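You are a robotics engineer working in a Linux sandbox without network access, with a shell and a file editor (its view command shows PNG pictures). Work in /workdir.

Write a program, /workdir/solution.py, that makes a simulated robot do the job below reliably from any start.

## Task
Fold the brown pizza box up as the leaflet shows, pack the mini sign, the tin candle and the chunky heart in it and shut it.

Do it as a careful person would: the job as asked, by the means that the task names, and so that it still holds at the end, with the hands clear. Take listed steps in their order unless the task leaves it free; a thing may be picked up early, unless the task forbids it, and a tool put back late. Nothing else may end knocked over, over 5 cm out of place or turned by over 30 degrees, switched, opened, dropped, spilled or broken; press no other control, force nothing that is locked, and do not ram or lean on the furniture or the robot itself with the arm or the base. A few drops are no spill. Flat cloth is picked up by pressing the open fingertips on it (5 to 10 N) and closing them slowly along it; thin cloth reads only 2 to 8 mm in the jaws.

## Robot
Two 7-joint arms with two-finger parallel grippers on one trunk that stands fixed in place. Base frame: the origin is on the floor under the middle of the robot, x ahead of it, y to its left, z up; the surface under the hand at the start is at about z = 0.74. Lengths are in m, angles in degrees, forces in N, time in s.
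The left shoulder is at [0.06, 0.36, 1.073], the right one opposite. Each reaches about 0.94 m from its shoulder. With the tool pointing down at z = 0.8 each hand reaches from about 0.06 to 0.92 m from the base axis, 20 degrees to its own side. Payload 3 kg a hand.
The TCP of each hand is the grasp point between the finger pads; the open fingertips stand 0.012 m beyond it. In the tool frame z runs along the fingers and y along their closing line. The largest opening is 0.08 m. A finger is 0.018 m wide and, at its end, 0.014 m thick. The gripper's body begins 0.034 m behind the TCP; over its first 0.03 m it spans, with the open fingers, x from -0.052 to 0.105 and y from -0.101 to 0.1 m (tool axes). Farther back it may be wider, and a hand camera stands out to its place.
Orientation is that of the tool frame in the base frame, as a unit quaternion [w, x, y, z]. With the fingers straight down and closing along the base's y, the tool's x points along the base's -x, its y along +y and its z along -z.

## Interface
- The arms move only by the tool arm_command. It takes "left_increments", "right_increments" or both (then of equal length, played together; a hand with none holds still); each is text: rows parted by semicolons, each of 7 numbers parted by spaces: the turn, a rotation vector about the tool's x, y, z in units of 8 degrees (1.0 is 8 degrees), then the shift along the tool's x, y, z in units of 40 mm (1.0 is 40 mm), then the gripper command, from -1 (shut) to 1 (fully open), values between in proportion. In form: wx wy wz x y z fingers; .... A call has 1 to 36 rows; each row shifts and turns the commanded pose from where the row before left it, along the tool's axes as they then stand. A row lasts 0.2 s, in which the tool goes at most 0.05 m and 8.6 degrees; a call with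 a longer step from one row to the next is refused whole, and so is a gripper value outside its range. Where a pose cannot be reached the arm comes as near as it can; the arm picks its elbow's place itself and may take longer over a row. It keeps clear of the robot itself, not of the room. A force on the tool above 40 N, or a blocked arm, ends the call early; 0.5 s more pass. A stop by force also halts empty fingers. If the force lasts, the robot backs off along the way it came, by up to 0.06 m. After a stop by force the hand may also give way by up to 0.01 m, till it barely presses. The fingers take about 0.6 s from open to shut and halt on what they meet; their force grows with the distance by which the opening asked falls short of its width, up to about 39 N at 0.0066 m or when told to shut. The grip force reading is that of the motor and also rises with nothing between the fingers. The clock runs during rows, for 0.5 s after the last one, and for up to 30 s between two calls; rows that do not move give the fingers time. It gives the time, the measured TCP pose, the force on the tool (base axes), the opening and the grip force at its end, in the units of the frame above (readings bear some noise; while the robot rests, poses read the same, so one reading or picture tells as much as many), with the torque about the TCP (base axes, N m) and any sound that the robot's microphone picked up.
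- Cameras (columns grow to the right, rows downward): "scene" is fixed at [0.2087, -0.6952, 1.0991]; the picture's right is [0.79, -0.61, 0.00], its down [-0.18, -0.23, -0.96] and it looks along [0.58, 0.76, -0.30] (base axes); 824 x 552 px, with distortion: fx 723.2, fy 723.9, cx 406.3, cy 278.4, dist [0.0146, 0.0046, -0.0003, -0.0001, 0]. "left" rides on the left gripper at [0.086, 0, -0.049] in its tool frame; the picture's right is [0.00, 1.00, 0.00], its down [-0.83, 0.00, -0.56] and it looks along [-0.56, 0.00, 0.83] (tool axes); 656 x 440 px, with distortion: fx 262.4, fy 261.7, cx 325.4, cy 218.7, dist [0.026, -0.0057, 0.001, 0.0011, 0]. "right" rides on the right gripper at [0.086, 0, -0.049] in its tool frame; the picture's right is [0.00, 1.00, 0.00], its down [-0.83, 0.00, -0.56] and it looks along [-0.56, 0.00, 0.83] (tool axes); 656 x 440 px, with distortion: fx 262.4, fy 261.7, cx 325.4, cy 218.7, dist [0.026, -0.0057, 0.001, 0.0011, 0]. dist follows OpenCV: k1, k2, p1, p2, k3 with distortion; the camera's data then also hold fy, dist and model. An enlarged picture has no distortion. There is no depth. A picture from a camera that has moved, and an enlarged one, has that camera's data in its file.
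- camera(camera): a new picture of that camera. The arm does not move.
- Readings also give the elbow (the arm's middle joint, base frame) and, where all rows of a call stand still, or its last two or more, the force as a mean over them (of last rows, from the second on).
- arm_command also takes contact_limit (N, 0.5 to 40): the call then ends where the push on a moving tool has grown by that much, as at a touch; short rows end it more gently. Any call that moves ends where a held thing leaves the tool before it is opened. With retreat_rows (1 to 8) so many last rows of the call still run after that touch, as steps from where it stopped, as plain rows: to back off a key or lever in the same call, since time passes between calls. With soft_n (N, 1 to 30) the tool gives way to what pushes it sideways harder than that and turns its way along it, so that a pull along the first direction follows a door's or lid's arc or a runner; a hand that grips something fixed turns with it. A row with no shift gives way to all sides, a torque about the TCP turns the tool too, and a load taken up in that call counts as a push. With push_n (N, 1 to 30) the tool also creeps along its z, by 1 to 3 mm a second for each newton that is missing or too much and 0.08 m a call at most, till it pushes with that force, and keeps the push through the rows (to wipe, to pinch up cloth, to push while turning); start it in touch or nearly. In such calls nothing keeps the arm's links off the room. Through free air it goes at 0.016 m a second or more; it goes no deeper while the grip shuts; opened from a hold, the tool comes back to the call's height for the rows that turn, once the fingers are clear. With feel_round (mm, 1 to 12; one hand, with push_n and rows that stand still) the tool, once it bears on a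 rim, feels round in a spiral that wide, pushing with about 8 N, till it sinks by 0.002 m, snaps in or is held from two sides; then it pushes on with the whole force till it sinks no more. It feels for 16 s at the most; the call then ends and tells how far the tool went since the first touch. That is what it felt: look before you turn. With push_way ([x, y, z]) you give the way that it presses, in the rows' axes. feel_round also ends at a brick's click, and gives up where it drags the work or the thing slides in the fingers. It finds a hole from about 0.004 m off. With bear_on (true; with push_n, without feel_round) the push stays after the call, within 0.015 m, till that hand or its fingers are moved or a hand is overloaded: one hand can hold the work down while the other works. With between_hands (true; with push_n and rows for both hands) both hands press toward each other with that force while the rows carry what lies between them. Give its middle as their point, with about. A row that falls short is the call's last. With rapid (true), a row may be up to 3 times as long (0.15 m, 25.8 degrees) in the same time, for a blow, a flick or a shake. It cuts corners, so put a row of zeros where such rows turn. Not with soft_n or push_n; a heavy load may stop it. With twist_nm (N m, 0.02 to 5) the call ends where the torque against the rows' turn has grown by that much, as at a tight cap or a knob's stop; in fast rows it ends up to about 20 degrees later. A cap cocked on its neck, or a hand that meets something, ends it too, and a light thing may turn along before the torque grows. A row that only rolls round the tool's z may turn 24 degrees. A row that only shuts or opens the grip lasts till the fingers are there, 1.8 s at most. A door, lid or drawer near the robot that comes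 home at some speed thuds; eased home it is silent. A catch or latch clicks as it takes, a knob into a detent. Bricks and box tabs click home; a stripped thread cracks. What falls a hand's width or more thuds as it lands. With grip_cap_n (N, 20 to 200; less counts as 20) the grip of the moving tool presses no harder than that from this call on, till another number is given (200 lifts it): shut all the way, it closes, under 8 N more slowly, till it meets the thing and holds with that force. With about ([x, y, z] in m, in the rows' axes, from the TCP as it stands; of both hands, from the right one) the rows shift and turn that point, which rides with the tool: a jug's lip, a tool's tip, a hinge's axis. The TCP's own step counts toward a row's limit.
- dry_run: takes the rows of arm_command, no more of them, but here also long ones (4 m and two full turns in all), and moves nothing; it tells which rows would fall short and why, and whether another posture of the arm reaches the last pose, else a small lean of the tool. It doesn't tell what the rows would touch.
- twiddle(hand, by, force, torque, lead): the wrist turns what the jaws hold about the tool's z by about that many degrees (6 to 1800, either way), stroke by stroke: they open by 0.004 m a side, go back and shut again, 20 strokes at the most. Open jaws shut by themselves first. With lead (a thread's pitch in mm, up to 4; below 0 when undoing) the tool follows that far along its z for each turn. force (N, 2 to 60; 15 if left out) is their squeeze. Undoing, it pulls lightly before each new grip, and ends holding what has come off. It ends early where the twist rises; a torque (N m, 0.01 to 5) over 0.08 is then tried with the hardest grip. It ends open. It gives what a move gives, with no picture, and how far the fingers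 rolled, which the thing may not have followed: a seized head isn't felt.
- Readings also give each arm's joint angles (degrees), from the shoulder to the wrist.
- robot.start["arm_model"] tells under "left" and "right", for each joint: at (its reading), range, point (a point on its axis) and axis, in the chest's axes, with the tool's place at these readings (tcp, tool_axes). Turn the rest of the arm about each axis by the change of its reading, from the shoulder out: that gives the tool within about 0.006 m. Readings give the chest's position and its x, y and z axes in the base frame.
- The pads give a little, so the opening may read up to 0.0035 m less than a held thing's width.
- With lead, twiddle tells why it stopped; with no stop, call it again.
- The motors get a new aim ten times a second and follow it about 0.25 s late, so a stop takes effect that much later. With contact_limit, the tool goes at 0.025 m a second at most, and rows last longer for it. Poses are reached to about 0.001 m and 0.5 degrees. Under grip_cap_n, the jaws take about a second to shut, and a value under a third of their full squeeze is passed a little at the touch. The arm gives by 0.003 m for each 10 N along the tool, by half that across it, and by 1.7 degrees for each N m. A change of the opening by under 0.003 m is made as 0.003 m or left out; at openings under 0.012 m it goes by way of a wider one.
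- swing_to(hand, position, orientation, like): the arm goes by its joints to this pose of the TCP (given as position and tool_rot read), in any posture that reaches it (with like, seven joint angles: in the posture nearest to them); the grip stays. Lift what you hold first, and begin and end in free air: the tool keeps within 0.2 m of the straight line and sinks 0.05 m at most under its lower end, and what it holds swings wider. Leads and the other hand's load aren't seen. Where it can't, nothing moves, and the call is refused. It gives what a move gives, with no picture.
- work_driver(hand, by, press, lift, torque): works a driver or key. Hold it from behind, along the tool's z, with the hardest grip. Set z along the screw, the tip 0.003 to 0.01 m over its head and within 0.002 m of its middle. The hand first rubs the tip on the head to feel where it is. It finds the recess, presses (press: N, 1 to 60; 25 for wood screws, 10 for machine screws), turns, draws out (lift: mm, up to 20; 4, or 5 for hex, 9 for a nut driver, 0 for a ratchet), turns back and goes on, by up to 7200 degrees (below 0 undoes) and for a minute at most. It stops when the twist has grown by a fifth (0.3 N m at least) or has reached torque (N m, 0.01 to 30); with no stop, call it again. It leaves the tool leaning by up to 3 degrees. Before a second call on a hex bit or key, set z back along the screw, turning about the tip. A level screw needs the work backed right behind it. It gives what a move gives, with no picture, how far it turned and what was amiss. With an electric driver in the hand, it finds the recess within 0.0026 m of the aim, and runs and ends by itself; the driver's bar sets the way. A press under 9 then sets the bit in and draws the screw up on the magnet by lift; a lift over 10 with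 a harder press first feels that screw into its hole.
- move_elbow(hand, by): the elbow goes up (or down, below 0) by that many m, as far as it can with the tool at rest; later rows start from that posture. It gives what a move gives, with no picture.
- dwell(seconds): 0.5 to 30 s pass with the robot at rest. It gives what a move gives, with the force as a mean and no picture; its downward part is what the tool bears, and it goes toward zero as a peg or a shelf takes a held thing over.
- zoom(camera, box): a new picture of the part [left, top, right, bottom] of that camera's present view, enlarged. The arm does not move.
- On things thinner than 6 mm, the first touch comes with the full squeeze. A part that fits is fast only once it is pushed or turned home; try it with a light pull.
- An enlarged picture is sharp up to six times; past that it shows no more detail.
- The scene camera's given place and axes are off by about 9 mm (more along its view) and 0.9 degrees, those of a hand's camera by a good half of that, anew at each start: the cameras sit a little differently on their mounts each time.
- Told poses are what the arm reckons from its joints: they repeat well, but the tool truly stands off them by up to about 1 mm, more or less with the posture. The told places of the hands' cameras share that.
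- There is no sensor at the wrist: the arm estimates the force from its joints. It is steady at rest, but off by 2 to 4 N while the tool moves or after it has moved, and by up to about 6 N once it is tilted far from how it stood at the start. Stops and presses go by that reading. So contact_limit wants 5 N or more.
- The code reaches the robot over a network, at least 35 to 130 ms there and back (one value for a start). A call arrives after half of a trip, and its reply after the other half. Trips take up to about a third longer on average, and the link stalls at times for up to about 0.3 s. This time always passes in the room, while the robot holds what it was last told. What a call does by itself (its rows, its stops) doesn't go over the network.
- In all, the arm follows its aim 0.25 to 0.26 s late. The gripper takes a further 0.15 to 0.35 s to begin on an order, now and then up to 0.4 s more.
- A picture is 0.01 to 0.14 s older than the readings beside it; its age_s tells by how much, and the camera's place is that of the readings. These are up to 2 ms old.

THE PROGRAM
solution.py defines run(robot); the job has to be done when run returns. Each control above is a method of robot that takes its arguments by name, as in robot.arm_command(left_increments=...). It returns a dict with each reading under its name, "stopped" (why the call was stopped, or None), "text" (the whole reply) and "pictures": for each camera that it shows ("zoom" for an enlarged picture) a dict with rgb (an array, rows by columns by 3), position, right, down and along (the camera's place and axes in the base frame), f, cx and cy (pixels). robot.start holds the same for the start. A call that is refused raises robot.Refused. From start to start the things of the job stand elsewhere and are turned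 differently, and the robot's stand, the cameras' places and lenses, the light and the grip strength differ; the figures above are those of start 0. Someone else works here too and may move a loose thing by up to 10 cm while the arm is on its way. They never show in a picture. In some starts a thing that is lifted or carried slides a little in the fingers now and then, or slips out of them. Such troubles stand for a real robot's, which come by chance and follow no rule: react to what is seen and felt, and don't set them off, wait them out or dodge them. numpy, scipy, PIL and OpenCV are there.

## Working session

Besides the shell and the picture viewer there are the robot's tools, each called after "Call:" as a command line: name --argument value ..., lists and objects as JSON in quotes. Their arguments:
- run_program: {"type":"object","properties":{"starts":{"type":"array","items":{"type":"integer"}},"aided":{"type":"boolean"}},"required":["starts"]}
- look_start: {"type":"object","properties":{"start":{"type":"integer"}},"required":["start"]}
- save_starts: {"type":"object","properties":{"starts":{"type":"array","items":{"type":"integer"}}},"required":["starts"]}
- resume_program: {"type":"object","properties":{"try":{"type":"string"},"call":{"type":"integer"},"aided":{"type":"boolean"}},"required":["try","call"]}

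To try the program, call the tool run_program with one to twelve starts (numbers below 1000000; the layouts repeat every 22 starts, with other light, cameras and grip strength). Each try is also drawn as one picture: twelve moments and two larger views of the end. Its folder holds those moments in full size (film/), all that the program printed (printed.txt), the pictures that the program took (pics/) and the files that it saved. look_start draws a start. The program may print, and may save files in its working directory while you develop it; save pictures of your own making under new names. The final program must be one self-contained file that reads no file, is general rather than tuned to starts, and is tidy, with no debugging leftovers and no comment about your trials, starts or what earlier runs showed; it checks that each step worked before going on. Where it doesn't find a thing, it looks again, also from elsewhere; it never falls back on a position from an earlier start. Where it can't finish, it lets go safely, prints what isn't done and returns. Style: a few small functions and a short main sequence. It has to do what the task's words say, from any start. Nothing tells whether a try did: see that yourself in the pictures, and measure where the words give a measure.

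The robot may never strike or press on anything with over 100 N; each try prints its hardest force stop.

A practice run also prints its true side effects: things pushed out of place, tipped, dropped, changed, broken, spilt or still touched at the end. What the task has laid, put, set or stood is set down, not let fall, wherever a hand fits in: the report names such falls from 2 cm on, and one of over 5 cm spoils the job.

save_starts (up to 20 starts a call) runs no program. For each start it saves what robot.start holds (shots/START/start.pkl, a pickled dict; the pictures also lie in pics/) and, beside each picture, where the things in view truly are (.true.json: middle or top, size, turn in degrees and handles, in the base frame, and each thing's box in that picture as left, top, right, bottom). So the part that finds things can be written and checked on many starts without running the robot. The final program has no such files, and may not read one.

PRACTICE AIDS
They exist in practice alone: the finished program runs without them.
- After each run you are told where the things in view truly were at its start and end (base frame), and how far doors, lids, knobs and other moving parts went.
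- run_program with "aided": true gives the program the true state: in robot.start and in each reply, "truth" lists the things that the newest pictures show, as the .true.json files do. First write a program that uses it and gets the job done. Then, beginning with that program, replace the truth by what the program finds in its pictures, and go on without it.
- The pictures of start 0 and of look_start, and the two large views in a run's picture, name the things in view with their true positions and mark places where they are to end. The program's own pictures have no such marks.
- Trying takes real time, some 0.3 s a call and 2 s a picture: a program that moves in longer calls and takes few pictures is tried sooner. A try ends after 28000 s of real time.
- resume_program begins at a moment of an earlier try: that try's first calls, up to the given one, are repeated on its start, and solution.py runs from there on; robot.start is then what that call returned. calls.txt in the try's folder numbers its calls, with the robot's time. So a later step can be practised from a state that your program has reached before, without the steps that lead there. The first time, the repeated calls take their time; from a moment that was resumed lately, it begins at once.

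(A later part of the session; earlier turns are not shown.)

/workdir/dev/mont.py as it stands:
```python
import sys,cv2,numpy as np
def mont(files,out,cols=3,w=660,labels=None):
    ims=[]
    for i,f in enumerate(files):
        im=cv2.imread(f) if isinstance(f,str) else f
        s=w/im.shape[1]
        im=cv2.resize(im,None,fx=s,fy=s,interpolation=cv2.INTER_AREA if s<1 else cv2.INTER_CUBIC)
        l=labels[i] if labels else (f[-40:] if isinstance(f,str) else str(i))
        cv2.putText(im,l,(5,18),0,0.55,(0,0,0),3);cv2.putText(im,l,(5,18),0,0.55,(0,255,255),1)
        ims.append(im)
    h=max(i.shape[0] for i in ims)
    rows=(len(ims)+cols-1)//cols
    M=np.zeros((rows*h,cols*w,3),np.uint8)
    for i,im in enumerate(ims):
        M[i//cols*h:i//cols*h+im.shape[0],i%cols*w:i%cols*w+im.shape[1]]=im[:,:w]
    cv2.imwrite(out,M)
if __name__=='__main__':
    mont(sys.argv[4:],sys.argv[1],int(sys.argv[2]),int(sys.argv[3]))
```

Call:
run_program --starts '[6]' --aided true

```text
start 6: the program ran to its end; ended at 60 s after 39 calls; force stops 0; side effects: shipper is still touched; picture: runs/032_start6/film.png
truly, at the start (base frame, m): brown pizza box middle [0.574, 0.095, 0.741], turned -177.0 degrees; mini sign middle [0.618, -0.327, 0.751], turned -92.0 degrees; brown pizza box inside top [0.574, 0.094, 0.743], turned -177.0 degrees; tin candle middle [0.844, -0.317, 0.756], turned -105.0 degrees; chunky heart middle [0.659, 0.348, 0.75], turned 83.0 degrees; brown pizza box front wall middle [0.567, 0.211, 0.741], turned to -0.0 degrees (shut 90.0, open 0.0); brown pizza box wall top middle [0.566, 0.238, 0.741], turned to -0.0 degrees (shut 90.0, open 0.0); brown pizza box inner wall middle [0.564, 0.265, 0.741], turned to 0.0 degrees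 (shut 90.0, open 0.0); brown pizza box left front ear middle [0.678, 0.219, 0.741], turned to -0.0 degrees (shut 90.0, open 0.0); brown pizza box left side middle [0.684, 0.102, 0.741], turned to 0.0 degrees (shut 90.0, open 0.0); brown pizza box right front ear middle [0.457, 0.206, 0.741], turned to -0.0 degrees (shut 90.0, open 0.0); brown pizza box right lid wing middle [0.486, -0.139, 0.741], turned to 0.0 degrees (shut 90.0, open 0.0); brown pizza box right side middle [0.463, 0.089, 0.741], turned to -0.0 degrees (shut 90.0, open 0.0); brown pizza box lid flap middle [0.593, -0.236, 0.741], turned to 0.0 degrees (shut 90.0, open 0.0); brown pizza box lid middle [0.587, -0.131, 0.741], turned to 0.0 degrees (shut 90.0, open 0.0); brown pizza box back wall middle [0.58, -0.02, 0.741], turned to -0.0 degrees (shut 90.0, open 0.0)
truly, at the end (base frame, m): brown pizza box middle [0.573, 0.099, 0.741], turned -176.0 degrees; mini sign middle [0.618, -0.327, 0.751], turned -92.0 degrees; brown pizza box inside top [0.573, 0.097, 0.743], turned -176.0 degrees; tin candle middle [0.844, -0.317, 0.756], turned -105.0 degrees; chunky heart middle [0.659, 0.348, 0.75], turned 83.0 degrees; brown pizza box left side middle [0.661, 0.104, 0.766], turned to 86.4 degrees (shut 90.0, open 0.0); brown pizza box right side middle [0.463, 0.092, 0.742], turned to 1.5 degrees (shut 90.0, open 0.0); brown pizza box left back ear middle [0.683, -0.005, 0.764], turned to -33.6 degrees (shut 90.0, open 0.0); brown pizza box left front ear middle [0.67, 0.218, 0.765], turned to -33.6 degrees (shut 90.0, open 0.0); brown pizza box right back ear middle [0.47, -0.023, 0.742], turned to 0.2 degrees (shut 90.0, open 0.0); brown pizza box right front ear middle [0.456, 0.209, 0.742],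 turned to 0.0 degrees (shut 90.0, open 0.0); brown pizza box front wall middle [0.566, 0.215, 0.742], turned to 0.2 degrees (shut 90.0, open 0.0); brown pizza box back wall middle [0.58, -0.017, 0.742], turned to 0.2 degrees (shut 90.0, open 0.0); brown pizza box wall top middle [0.564, 0.242, 0.742], turned to -0.0 degrees (shut 90.0, open 0.0); brown pizza box inner wall middle [0.563, 0.269, 0.742], turned to -0.0 degrees (shut 90.0, open 0.0); brown pizza box left lid wing middle [0.688, -0.124, 0.742], turned to -0.0 degrees (shut 90.0, open 0.0)
truly, parts that move: brown pizza box front wall turns from 90 (shut) to 0 (open) degrees: -0 at the start, -0 to 0.3 on the way, 0.2 at the end; brown pizza box wall top turns from 90 (shut) to 0 (open) degrees: -0 at the start, -0 to -0 on the way, -0 at the end; brown pizza box inner wall turns from 90 (shut) to 0 (open) degrees: 0 at the start, 0 to 0 on the way, -0 at the end; brown pizza box left front ear turns from 90 (shut) to 0 (open) degrees: -0 at the start, -47.9 to -0 on the way, -33.6 at the end; brown pizza box left side turns from 90 (shut) to 0 (open) degrees: 0 at the start, 0 to 153 on the way, 86.4 at the end; brown pizza box right front ear turns from 90 (shut) to 0 (open) degrees: -0 at the start, -0 to -0 on the way, 0 at the end; brown pizza box right lid wing turns from 90 (shut) to 0 (open) degrees: 0 at the start, 0 to 0 on the way, 0 at the end; brown pizza box right side turns from 90 (shut) to 0 (open) degrees: -0 at the start, -0 to 1.6 on the way, 1.5 at the end
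bite 0 [47.4  1.3  1.3] F [19.4 -0.7 -0.4] ([0.573, 0.097, 0.741], 0)
up 8.9 [27.3  0.3 31.6] F [ 1.1 -1.5 -1.8] ([0.572, 0.098, 0.741], 0)
rest 8.9 [52.   0.  31.7] F [-0.9 -1.1 -2.3] ([0.572, 0.098, 0.741], 0)
70 64.4 [19.3 -0.  38.6] F [8.7 0.1 3.5] ([0.573, 0.098, 0.741], 0)
    rest 15.1 [44.5  0.1  7.5] F [3.1 1.9 0.9] ([0.573, 0.098, 0.741], 0)
90 88.3 [ 1.5 -0.  38.9] F [ 6.6 -2.3 -1.9] ([0.573, 0.098, 0.742], 0)
    rest 43.6 [39.5 -0.1 16.2] F [ 0.4 -1.9 -1. ] ([0.573, 0.098, 0.741], 0)
110 109.4 [-11.5  -0.4  37.6] F [ 7.7 -3.  -0.2] ([0.573, 0.099, 0.742], 0)
    rest 55.6 [32.6 -0.2 24.9] F [ 0.2 -0.3 -0.2] ([0.573, 0.099, 0.741], 0)
125 127.2 [-21.   -0.1  33.4] F [ 7.2 -1.2 -0.4] ([0.573, 0.099, 0.742], 0)
    rest 65.5 [25.6 -0.2 30.1] F [-0.5 -1.1 -2.3] ([0.573, 0.099, 0.741], 0)
140 137.3 [-26.7   0.3  28.9] F [10.1  0.3  3.2] ([0.573, 0.099, 0.741], 0)
    rest 73.0 [20.8 -0.3 33. ] F [-0.8 -1.3 -1.3] ([0.573, 0.099, 0.741], 0)
155 144.4 [-30.1   0.3  25. ] F [16.7 -0.9  9.6] ([0.573, 0.099, 0.741], 0)
    rest 79.6 [17.9  0.1 34.7] F [-1.  -0.4 -1.7] ([0.573, 0.099, 0.741], 0)
170 153.0 [-33.1   0.3  20.2] F [12.4  0.5 21.5] ([0.573, 0.099, 0.741], 0)
    rest 86.4 [14.  -0.3 37.2] F [-0.1  0.5 -1.4] ([0.573, 0.099, 0.741], 0)
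```

```bash
cd /workdir; ls; echo ------; cat dev/lib1.py
```

```text
dev
pics
runs
shots
solution.py
start0
------
import cv2, json, pickle, numpy as np
from scipy.spatial.transform import Rotation as Rot
np.set_printoptions(precision=3, suppress=True, linewidth=160)
DOWN = np.diag([-1.0, 1.0, -1.0])
TOP = 740.0
def Rz(a): return Rot.from_euler('z', a, degrees=True).as_matrix()
def Ry(a): return Rot.from_euler('y', a, degrees=True).as_matrix()
def Rx(a): return Rot.from_euler('x', a, degrees=True).as_matrix()
def sin(a): return np.sin(np.radians(a))
def cos(a): return np.cos(np.radians(a))
def vec(*a): return np.array(a, float)

class Frame:
    """A level frame on the table; millimetres."""
    def __init__(s, x, y, yaw):
        s.o, s.yaw, s.R = vec(x, y, TOP), yaw, Rz(yaw)
    def at(s, x, y, z=0): return s.o + s.R @ vec(x, y, z)
    def local(s, p): return s.R.T @ (p - s.o)
    def sub(s, x, y, yaw): return Frame(*s.at(x, y)[:2], s.yaw + yaw)

class Hand:
    def __init__(s, robot, name):
        s.robot, s.name, s.last = robot, name, robot.start
        s.w = s.width; s.sync()
    def read(s, key): return np.array(s.last[s.name + '_' + key])
    @property
    def width(s): return float(s.read('width')) * 1000
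    @property
    def force(s): return s.read('wrist_force')
    def pose(s):
        return s.read('position') * 1000, Rot.from_quat(s.read('tool_rot')[[1, 2, 3, 0]]).as_matrix()
    def sync(s): s.p, s.R = s.pose()
    def point(s, x, y, z=12):
        p, R = s.pose(); return p + R @ vec(x, y, z)
    def rows(s, way, step, turn):
        rows = []
        for p, R, w in way:
            p, R, w = (s.p if p is None else p), (s.R if R is None else R), (s.w if w is None else w)
            rv = Rot.from_matrix(s.R.T @ R).as_rotvec()
            n = max(1, int(np.ceil(max(np.linalg.norm(p - s.p) / step, np.degrees(np.linalg.norm(rv)) / turn) - 1e-6)))
            for i in range(n):
                shift = (s.R @ Rot.from_rotvec(rv * i / n).as_matrix()).T @ (p - s.p) / n
                rows.append([*np.degrees(rv / n) / 8, *shift / 40, np.clip(w / 40 - 1, -1, 1)])
            s.p, s.R, s.w = p, R, w
        return rows
    def go(s, *way, step=40, turn=8, press=None, **kw):
        for chunk in range(99):
            if chunk == 0:
                R0 = s.R; rows = s.rows(way, step, turn)
            part = rows[36 * chunk:36 * chunk + 36]
            if not part: break
            if press: kw.update(push_n=press, push_way=list(s.pose()[1].T @ vec(0, 0, -1)))
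            s.last = s.robot.arm_command(**{s.name + '_increments': ';'.join(' '.join('%.5f' % v for v in r) for r in part)}, **kw)
            if s.last['stopped']:
                print('   STOP', s.last['stopped'][:90]); s.sync(); return False
        if np.linalg.norm(s.pose()[0] - s.p) > 20 + np.linalg.norm(s.force) and not press:
            print('   SHORT', s.name, s.pose()[0] - s.p); s.sync(); return False
        return True
    def lift(s, dz, w=None):
        s.go((s.p + vec(0, 0, dz), None, w), step=20); s.sync()
    def spin(s, deg):
        s.go(*[(None, Rz(a) @ s.R, None) for a in np.linspace(0, deg, 4)[1:]])
STILL = (None, None, None)

def true_box(truth):
    T = {t['name'][16:]: t for t in truth if t['name'].startswith('brown')}
    A, B = [], []
    def add(a, b): A.append(a); B.append(vec(*b[:2]) * 1000)
    if '' in T: add((0, 0), T['']['centre'])
    for n, a in (('right side', (-86.6, 0)), ('left side', (86.6, 0)), ('front wall', (0, 91.5)), ('back wall', (0, -91.5))):
        if n in T: add(a, T[n]['pivot'])
    A, B = np.array(A), np.array(B); a, b = A - A.mean(0), B - B.mean(0)
    yaw = np.degrees(np.arctan2((a[:, 0] * b[:, 1] - a[:, 1] * b[:, 0]).sum(), (a * b).sum()))
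    return Frame(*(B.mean(0) - Rz(yaw)[:2, :2] @ A.mean(0)), yaw)
def angles(T): return {t['name'][16:]: t['now'] for t in T if 'now' in t}
def peek(robot, cam):
    T = robot.camera(camera=cam)['truth']
    return T, angles(T), [(t['centre'], t['yaw'], t['tilt']) for t in T if t['name'] == 'brown pizza box']

def heel(ui, roll):
    """Where the inner pad's end is when the hand rolls on that finger."""
    back, up = (14, 2.2) if roll > 13 else (4.5, 0) if roll > 0 else (0, 0)
    return vec(ui - back + back * cos(roll) + up * sin(roll), 3 + back * sin(roll) - up * cos(roll))
def straddle(C, s, ui, roll, w, v=0, ask=None):
    R = C.R @ Ry(-roll) @ Rz(-90 * s) @ DOWN
    u, z = heel(ui, roll)
    return C.at(u, v, z) - R @ vec(0, -s * w / 2, 12), R, w if ask is None else ask
def onface(r, th): return vec(r * cos(th) + 1.5 * sin(th), 1.5 + r * sin(th) - 1.5 * cos(th))
def carry(L, ui, th, a, most=25):
    """roll and opening at which the outer pad, a above its end, meets the panel's edge"""
    for roll in np.arange(-2, most + 0.01, 0.25):
        q = onface(L, th) - heel(ui, roll)
        if q @ vec(-sin(roll), cos(roll)) <= a: break
    if th > roll + 90:
        n = vec(sin(th), -cos(th))
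        return roll, (onface(0, th) - heel(ui, roll)) @ n / (vec(cos(roll), sin(roll)) @ n)
    return roll, q @ vec(cos(roll), sin(roll))
```

```bash
cd /workdir; ls runs; ls runs/032_start6 runs/032_start6/pics runs/032_start6/film; diff dev/lib1.py runs/032_start6/solution.py; cat runs/032_start6/printed.txt
```

```text
003_start21
004_start21
005_start19
006_start19
007_start19
008_start19
009_start19
010_start19
011_start19
012_start19
013_start19
014_start19
015_start19
016_start19
017_start21
018_start6
019_start19
020_start19
021_start19
022_start19
023_start19
024_start21
025_start19
026_start19
027_start19
028_start6
029_start19
030_start19
031_start19
032_start6
runs/032_start6:
calls.txt
film
film.png
pics
printed.txt
solution.py

runs/032_start6/film:
00_0s.png
01_8s.png
02_13s.png
03_19s.png
04_25s.png
05_30s.png
06_30s.png
07_36s.png
08_42s.png
09_49s.png
10_56s.png
11_60s.png

runs/032_start6/pics:
000_left.json
000_left.png
000_right.json
000_right.png
000_scene.json
000_scene.png
007_left.json
007_left.png
010_left.json
010_left.png
012_left.json
012_left.png
016_left.json
016_left.png
018_left.json
018_left.png
021_left.json
021_left.png
023_left.json
023_left.png
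026_left.json
026_left.png
028_left.json
028_left.png
031_left.json
031_left.png
033_left.json
033_left.png
036_left.json
036_left.png
038_left.json
038_left.png
041_left.json
041_left.png
043_left.json
043_left.png
046_left.json
046_left.png
048_left.json
048_left.png
97a98,127
> def run(robot):
>     H = Hand(robot,'left'); G = Hand(robot,'right'); B = true_box(robot.start['truth'])
>     name, C, L = 'left side',B.sub(86.6,0,0),48
>     R = B.R@Ry(-20)@DOWN; p=B.at(-70,0,7)-R@vec(0,0,12)
>     G.go((p+vec(0,0,80),R,80),(p+vec(0,0,3),R,80))
>     def pose(face,u,z,lean):
>         R=C.R@Ry(lean)@Rz(-90)@DOWN
>         off,w=(vec(0,40,12),80) if face=='pad' else (vec(0,-14,10),0)
>         pose.off=off
>         return C.at(u,0,z)-R@off,R,w
>     def rep(tag):
>         T,A,bx = peek(robot,'left'); o=C.local(H.point(*pose.off)); th=A.get(name) or 0
>         print(tag, th, o.round(1),'F',(C.R.T@H.force).round(1),bx and (bx[0][0],bx[0][2]))
>         return th
>     G.go(*[STILL]*4,press=27,bear_on=True)
>     face,over,l0='pad',6,2.8
>     H.go(pose(face,L+6,60,l0),pose(face,L+6,3,l0)); H.go(*[STILL]*4,press=4); H.sync()
>     z0=C.local(H.point(*pose.off))[2]
>     H.go(pose(face,L-1,z0,l0),pose(face,L-over,z0,l0),step=4); rep('bite')
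>     arc=lambda th: pose(face,(L-over)*cos(th),z0+(L-over*0.6)*sin(th),l0)
>     H.go(*[arc(t) for t in range(6,51,6)]); rep('up')
>     H.go((H.p+C.R@vec(25,0,0),None,None),step=8); th=rep('rest')
>     H.go(pose('pad',56,60,0),pose('back',56,60,0),pose('back',56,8,0))
>     def push(th):
>         u,z=onface(L,th) if th<90 else onface(L-8,th)
>         return pose('back',u,max(z-(8 if th<90 else 0),4),0)
>     for top in (70,90,110,125,140,155,170):
>         H.go(*[push(a) for a in np.linspace(th,top,int((top-th)/8)+2)],STILL,step=10); held=rep(top)
>         low=max(0.6*(held-10)-12,15)
>         H.go(*[push(a) for a in np.linspace(top,low,int((top-low)/8)+2)],STILL,step=10); th=rep('    rest')
bite 0 [47.4  1.3  1.3] F [19.4 -0.7 -0.4] ([0.573, 0.097, 0.741], 0)
up 8.9 [27.3  0.3 31.6] F [ 1.1 -1.5 -1.8] ([0.572, 0.098, 0.741], 0)
rest 8.9 [52.   0.  31.7] F [-0.9 -1.1 -2.3] ([0.572, 0.098, 0.741], 0)
70 64.4 [19.3 -0.  38.6] F [8.7 0.1 3.5] ([0.573, 0.098, 0.741], 0)
    rest 15.1 [44.5  0.1  7.5] F [3.1 1.9 0.9] ([0.573, 0.098, 0.741], 0)
90 88.3 [ 1.5 -0.  38.9] F [ 6.6 -2.3 -1.9] ([0.573, 0.098, 0.742], 0)
    rest 43.6 [39.5 -0.1 16.2] F [ 0.4 -1.9 -1. ] ([0.573, 0.098, 0.741], 0)
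110 109.4 [-11.5  -0.4  37.6] F [ 7.7 -3.  -0.2] ([0.573, 0.099, 0.742], 0)
    rest 55.6 [32.6 -0.2 24.9] F [ 0.2 -0.3 -0.2] ([0.573, 0.099, 0.741], 0)
125 127.2 [-21.   -0.1  33.4] F [ 7.2 -1.2 -0.4] ([0.573, 0.099, 0.742], 0)
    rest 65.5 [25.6 -0.2 30.1] F [-0.5 -1.1 -2.3] ([0.573, 0.099, 0.741], 0)
140 137.3 [-26.7   0.3  28.9] F [10.1  0.3  3.2] ([0.573, 0.099, 0.741], 0)
    rest 73.0 [20.8 -0.3 33. ] F [-0.8 -1.3 -1.3] ([0.573, 0.099, 0.741], 0)
155 144.4 [-30.1   0.3  25. ] F [16.7 -0.9  9.6] ([0.573, 0.099, 0.741], 0)
    rest 79.6 [17.9  0.1 34.7] F [-1.  -0.4 -1.7] ([0.573, 0.099, 0.741], 0)
170 153.0 [-33.1   0.3  20.2] F [12.4  0.5 21.5] ([0.573, 0.099, 0.741], 0)
    rest 86.4 [14.  -0.3 37.2] F [-0.1  0.5 -1.4] ([0.573, 0.099, 0.741], 0)
```

```bash
cd /workdir; python3 dev/mont.py /tmp/m.jpg 3 560 runs/032_start6/pics/{023,028,033,038,043,048}_left.png; cat runs/032_start6/calls.txt | cut -c1-150 | tail -30; cat dev/kin.py; cat dev/layouts.py
```

```text
10 14.5 s camera
11 16.7 s arm_command
12 19.3 s arm_command
13 19.4 s camera
14 21.8 s arm_command
15 21.9 s camera
16 24.9 s arm_command
17 25.0 s camera
18 27.4 s arm_command
19 27.6 s camera
20 30.4 s arm_command
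21 30.5 s camera
22 33.1 s arm_command
23 33.2 s camera
24 36.0 s arm_command
25 36.1 s camera
26 38.9 s arm_command
27 39.0 s camera
28 42.1 s arm_command
29 42.2 s camera
30 45.2 s arm_command
31 45.3 s camera
32 48.9 s arm_command
33 49.0 s camera
34 52.2 s arm_command
35 52.4 s camera
36 56.3 s arm_command
37 56.5 s camera
38 60.1 s arm_command
39 60.2 s camera
"""Offline arm model (own approximation of a Panda pair) for reach and clearance studies."""
import numpy as np, mujoco
from scipy.spatial.transform import Rotation as Rot
from lib0 import Rx,Ry,Rz,DOWN,box_at
DH=[(0,0,0),(0,0,-90),(0,0.316,90),(0.0825,0,90),(-0.0825,0.384,-90),(0,0,90),(0.088,0,90)]
LO=np.array([-164,-99,-164,6,-164,-33,-209.]);HI=np.array([164,99,164,174,164,179,119.])
def tof(h,q):
    s=1 if h=='right' else -1
    return np.array([s*q[0],q[1],s*q[2],-q[3],s*q[4],180-q[5],s*(q[6]+45)])
def frames(h,q):
    T=np.eye(4);T[:3,3]=[0.06,-0.36 if h=='right' else 0.36,1.073];out=[]
    for (a,d,al),t in zip(DH,np.radians(tof(h,q))):
        ca,sa=np.cos(np.radians(al)),np.sin(np.radians(al));c,s=np.cos(t),np.sin(t)
        T=T@np.array([[c,-s,0,a],[s*ca,c*ca,-sa,-d*sa],[s*sa,c*sa,ca,d*ca],[0,0,0,1]]);out.append(T)
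    E=np.eye(4);E[:3,:3]=Rz(135 if h=='right' else -135);E[2,3]=0.207
    return out+[T@E]
def jac(h,F):
    s=1 if h=='right' else -1; sg=[s,1,s,-1,s,-1,s]; p=F[7][:3,3]
    return np.array([np.r_[np.cross(F[i][:3,2],p-F[i][:3,3]),F[i][:3,2]]*sg[i] for i in range(7)]).T
Q0={'left':np.array([13.8,-5.4,5,137,0.7,48.4,18.4]),'right':np.array([4.6,2.9,5.1,118.1,-0.3,59,9.8])}
def ik(h,p,R,q,n=40):
    q=q.copy()
    for _ in range(n):
        F=frames(h,q);e=np.r_[p-F[7][:3,3],0.3*Rot.from_matrix(R@F[7][:3,:3].T).as_rotvec()]
        if np.linalg.norm(e)<2e-4: break
        J=jac(h,F);J[3:]*=0.3
        d=np.degrees(J.T@np.linalg.solve(J@J.T+2e-4*np.eye(6),e)); d*=min(1,8/np.abs(d).max())
        q=np.clip(q+d,LO,HI)
    return q,np.linalg.norm(e)
def travel(h,p,R,q=None,spin=None):
    """follow a straight path from q; spin = total turn about vertical (deg) to fix the way round"""
    q=Q0[h] if q is None else q
    T=frames(h,q)[7];p0,R0=T[:3,3],T[:3,:3]
    if spin is not None:
        for a in np.linspace(0,spin,8)[1:]: q,_=ik(h,p0,Rz(a)@R0,q,8)
        R0=Rz(spin)@R0
    rv=Rot.from_matrix(R@R0.T).as_rotvec();n=int(max(np.linalg.norm(p-p0)/0.04,np.linalg.norm(rv)/0.15))+1
    for t in np.linspace(0,1,n+1)[1:]: q,e=ik(h,p0+(p-p0)*t,Rot.from_rotvec(rv*t).as_matrix()@R0,q,40 if t==1 else 5)
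    return q,e
# (frame, type, size, pos, axis) ; frame 7 = tool
PARTS=[(3,'capsule',[.06,.04],[0,0,0],'z'),(4,'capsule',[.058,.05],[0,0,-.26],'z'),(4,'capsule',[.04,.07],[0,.075,-.12],'z'),(4,'cylinder',[.05,.045],[0,.085,0],'y'),
 (5,'cylinder',[.048,.05],[0,0,.006],'z'),(5,'cylinder',[.045,.066],[.088,.015,0],'y'),(5,'box',[.044,.04,.04],[.044,0,0],'z'),
 (6,'cylinder',[.044,.028],[0,0,.08],'z'),
 (7,'box',[.03,.1,.033],[0,0,-.067],'z'),(7,'box',[.012,.02,.02],[-.04,0,-.06],'z'),(7,'box',[.016,.016,.016],[.092,0,-.058],'z'),(7,'box',[.03,.006,.006],[.06,0,-.085],'z')]
NAMES=['elbow','fore1','fore2','wrist5','wrist6a','wrist6b','wrist6c','link7','body','block','cam','stalk','f+','f-']
def build():
    x='<mujoco><worldbody>'
    for h in 'lr':
        for i,(f,t,s,p,a) in enumerate(PARTS+[(7,'box',[.009,.007,.023],0,0)]*2):
            x+=f'<body mocap="true"><geom name="{h}{i}" type="{t}" size="{" ".join(map(str,s))}"/></body>'
    m=mujoco.MjModel.from_xml_string(x+'</worldbody></mujoco>');return m,mujoco.MjData(m)
M,D=build();N=len(PARTS)+2
def place(k,h,q,w):
    F=frames(h,q)
    for i,(f,t,s,p,a) in enumerate(PARTS+[(7,0,0,[0,sg*(w/2+.007),-.011],'z') for sg in (1,-1)]):
        T=F[f];R=T[:3,:3]@(Rx(90) if a=='y' else np.eye(3));D.mocap_pos[k*N+i]=T[:3,3]+T[:3,:3]@np.array(p)
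        qq=Rot.from_matrix(R).as_quat();D.mocap_quat[k*N+i]=qq[[3,0,1,2]]
def gap(ql,qr,wl=0,wr=0):
    place(0,'left',ql,wl);place(1,'right',qr,wr);mujoco.mj_kinematics(M,D);best=(1,)
    for i in range(N):
        for j in range(N):
            if np.linalg.norm(D.geom_xpos[i]-D.geom_xpos[N+j])-M.geom_rbound[i]-M.geom_rbound[N+j]>best[0]: continue
            d=mujoco.mj_geomDistance(M,D,i,N+j,0.3,None)
            if d<best[0]: best=(d,NAMES[i],NAMES[j])
    return (round(best[0]*1000),)+best[1:]
def slack(h,q):
    """mm of reach left, and the nearest joint limit in degrees"""
    F=frames(h,q);return round((0.7165-np.linalg.norm(F[4][:3,3]-F[0][:3,3]))*1000),int(np.minimum(q-LO,HI-q)[[0,1,2,4,5,6]].min())
if __name__=='__main__':
    np.set_printoptions(precision=4,suppress=True)
    for h in Q0: print(frames(h,Q0[h])[7])
    print(frames('right',np.array([12.9, 50.8, 17.8, 96.0, 0.9, 29.9, -73.6]))[7])
    B=box_at(.613,.017,6.3)
    from lib0 import pad
    l=pad(B,-129,20,15,Ry(-2.5)@Rx(-15)@Rz(-90)@DOWN,80,-1); r=B.tip(30,-25,5.7,Rx(15)@Rz(90)@DOWN)
    ql,e=travel('left',*l[:2]);qr,e2=travel('right',*r[:2]);print(ql,e,qr,e2,gap(ql,qr,.08,.08),slack('left',ql),slack('right',qr))
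import json,glob,numpy as np,sys
sys.path.insert(0,'dev')
from lib0 import *
def things(k):
    T={}
    for f in glob.glob(f'shots/{k}/pics/*.true.json'):
        for t in json.load(open(f))['things']: T[t['name']]=t
    return T
if __name__=='__main__':
  for k in range(22):
    T=things(k); B=Box(list(T.values()))
    rel=lambda n: (np.round(B.R.T@(np.array(T[n]['centre'])-B.o)*1000)[:2].astype(int).tolist() if n in T else None)
    L=T.get('box leaflet')
    print(k,np.round(B.o[:2],3),round(B.yaw,1),'leaf',(L['centre'][:2],L['yaw']+90) if L else None,rel('box leaflet'),'heart',rel('chunky heart'),'sign',rel('mini sign'),'candle',rel('tin candle'))
```

View /tmp/m.jpg

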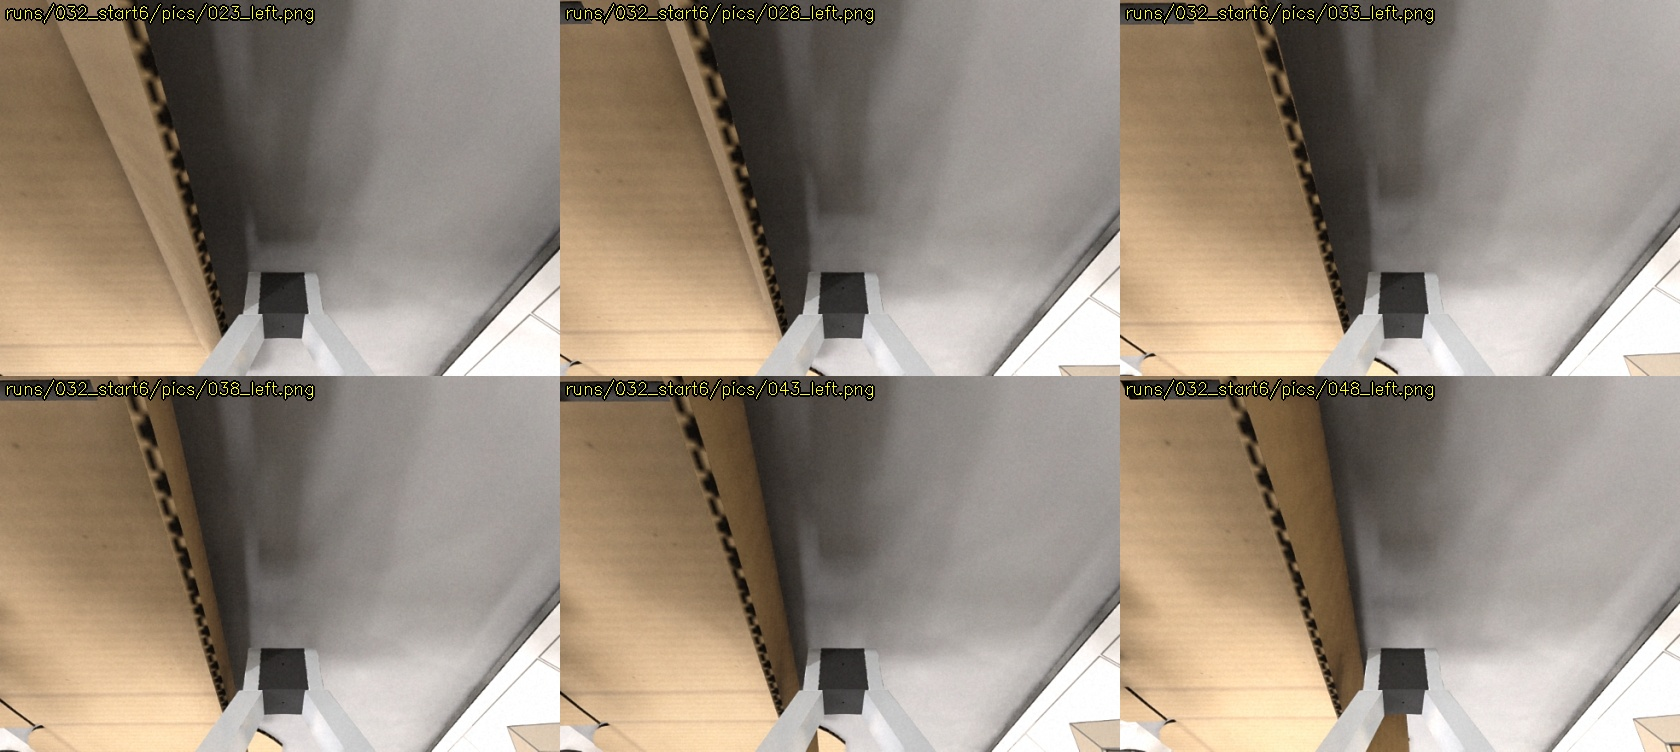

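View /workdir/runs/032_start6/film.png

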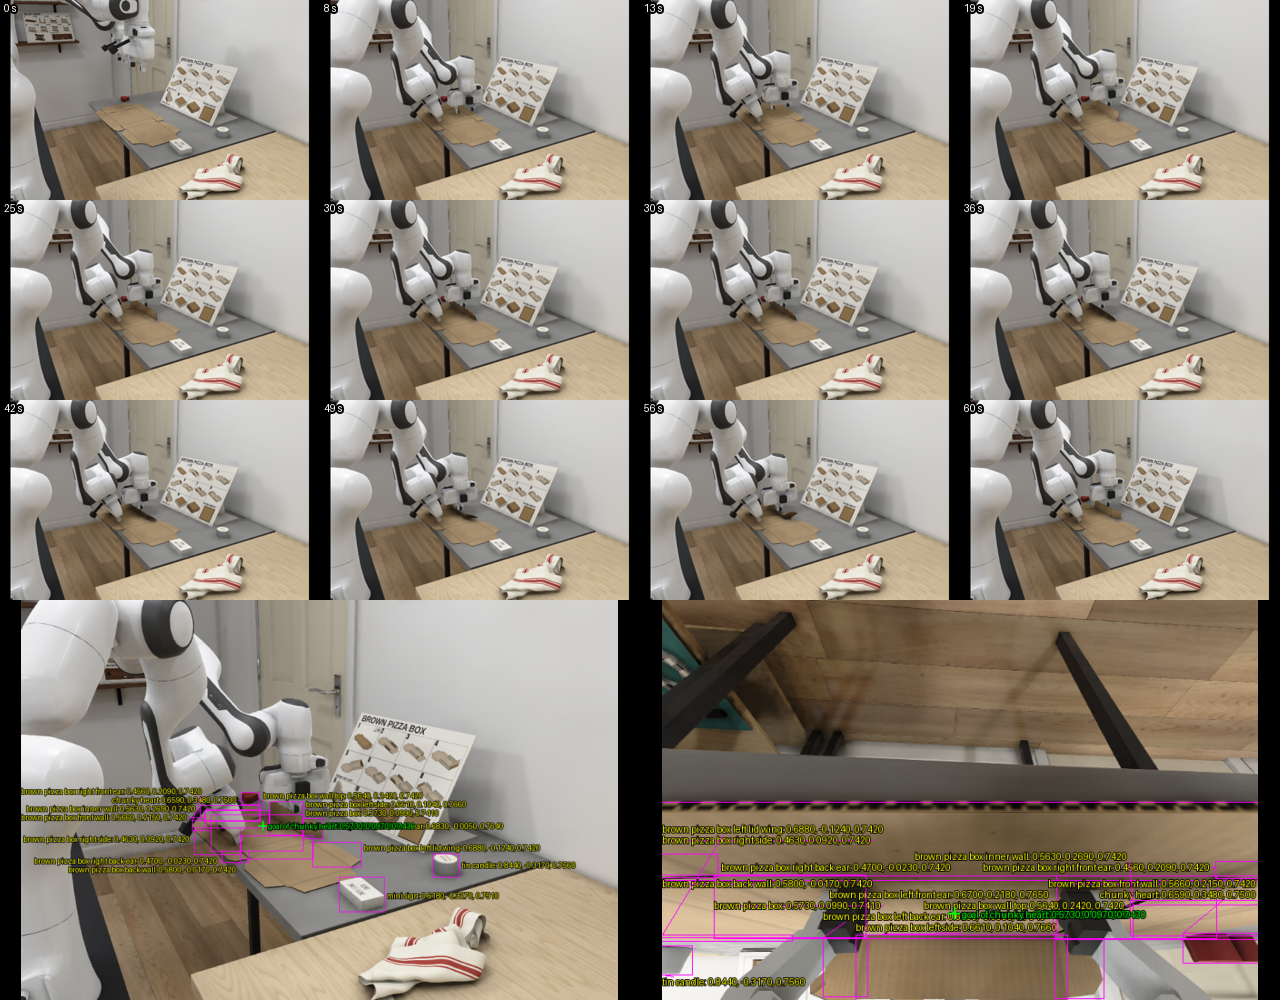

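```bash
cd /workdir; cat dev/top.py; cat dev/ortho.py; python3 dev/layouts.py
```

```text
import sys; sys.path.insert(0,'dev')
from ortho import *
S=0.004
def top(files):
    xs=np.arange(1.2,0.3,-S); ys=np.arange(0.65,-0.65,-S)
    X,Y=np.meshgrid(xs,ys,indexing='ij'); P=np.stack([X,Y,0*X+0.74],-1)
    out=np.zeros(X.shape+(3,),np.uint8)
    for f in files:
        c=load(f); uv=project(c,P).astype(np.float32); h,w=c['rgb'].shape[:2]
        ok=((P-c['position'])@c['along']>0.05)&(uv[...,0]>0)&(uv[...,0]<w-1)&(uv[...,1]>0)&(uv[...,1]<(h-1 if 'scene' in f else h*0.7))
        im=cv2.remap(c['rgb'],uv[...,0],uv[...,1],cv2.INTER_LINEAR); out[ok]=im[ok]
    for x in np.arange(0.4,1.2,0.1): out[int((1.2-x)/S),::6]=(255,0,255)
    for y in np.arange(-0.6,0.61,0.2): out[::6,int((0.65-y)/S)]=(255,0,255)
    return out[:,:,::-1].copy()
ims=[]
for k in range(22):
    im=top([f'shots/{k}/pics/000_{c}.png' for c in ('left','right','scene')]); cv2.putText(im,str(k),(5,20),0,0.7,(0,255,255),2); ims.append(im)
ims+=[0*ims[0]]*3
cv2.imwrite('dev/m1.jpg',np.vstack([np.hstack(ims[i:i+5]) for i in range(0,25,5)]))
import cv2,json,numpy as np
def load(f):
    c=json.load(open(f.replace('.png','.json'))); c={k:(np.array(v) if isinstance(v,list) else v) for k,v in c.items()}
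    c['rgb']=cv2.imread(f)[:,:,::-1].copy(); return c
def project(c,P):
    d=P-c['position']; z=d@c['along']; x=d@c['right']/z; y=d@c['down']/z
    if 'dist' in c:
        k1,k2,p1,p2,k3=c['dist']; r=x*x+y*y; f=1+k1*r+k2*r*r+k3*r**3
        x,y=x*f+2*p1*x*y+p2*(r+2*x*x), y*f+p1*(r+2*y*y)+2*p2*x*y
    return np.stack([x*c['f']+c['cx'],y*c.get('fy',c['f'])+c['cy']],-1)
0 [0.717 0.069] -14.4 leaf None None heart [83, 290] sign [7, -410] candle [132, -369]
1 [0.655 0.013] -29.5 leaf None None heart [-1, 285] sign [128, -416] candle [244, -368]
2 [0.71  0.163] -14.8 leaf None None heart [109, 236] sign [-22, -425] candle [211, -391]
3 [0.686 0.124] 3.3 leaf None None heart [-119, 204] sign [174, -405] candle [-188, -379]
4 [ 0.723 -0.142] 4.7 leaf None None heart [136, 358] sign [-174, -325] candle [-186, -195]
5 [ 0.674 -0.013] 8.8 leaf None None heart [83, 241] sign [-104, -427] candle [65, -436]
6 [0.574 0.095] 3.3 leaf None None heart [100, 247] sign [20, -424] candle [246, -427]
7 [0.677 0.002] 5.1 leaf None None heart [141, 237] sign [-17, -486] candle [191, -402]
8 [0.713 0.007] 6.2 leaf None None heart [-42, 252] sign [-145, -363] candle [173, -365]
9 [0.656 0.148] 12.1 leaf None None heart [150, 237] sign [-109, -365] candle [161, -407]
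10 [0.617 0.045] 21.9 leaf None None heart [55, 273] sign [-181, -315] candle [87, -404]
11 [0.666 0.022] 23.1 leaf None None heart [112, 274] sign [-184, -237] candle [74, -456]
12 [ 0.659 -0.011] 17.6 leaf None None heart [208, 276] sign [-174, -336] candle [-153, -236]
13 [0.676 0.015] -31.3 leaf None None heart [-83, 292] sign [200, -283] candle [394, -125]
14 [0.695 0.056] -4.1 leaf None None heart [190, 272] sign [-23, -470] candle [71, -415]
15 [0.679 0.094] -5.4 leaf None None heart [-75, 258] sign [223, -372] candle [-140, -373]
16 [0.625 0.067] 3.8 leaf None None heart [123, 290] sign [-139, -380] candle [201, -338]
17 [ 0.687 -0.059] 18.2 leaf None None heart [49, 299] sign [-197, -202] candle [59, -420]
18 [0.663 0.115] 7.8 leaf None None heart [-29, 253] sign [-143, -385] candle [190, -412]
19 [0.608 0.016] 6.8 leaf None None heart [132, 231] sign [-116, -380] candle [226, -355]
20 [0.697 0.058] -3.5 leaf None None heart [102, 267] sign [-49, -428] candle [248, -391]
21 [0.665 0.054] 4.5 leaf None None heart [30, 275] sign [225, -408] candle [-3, -432]
```

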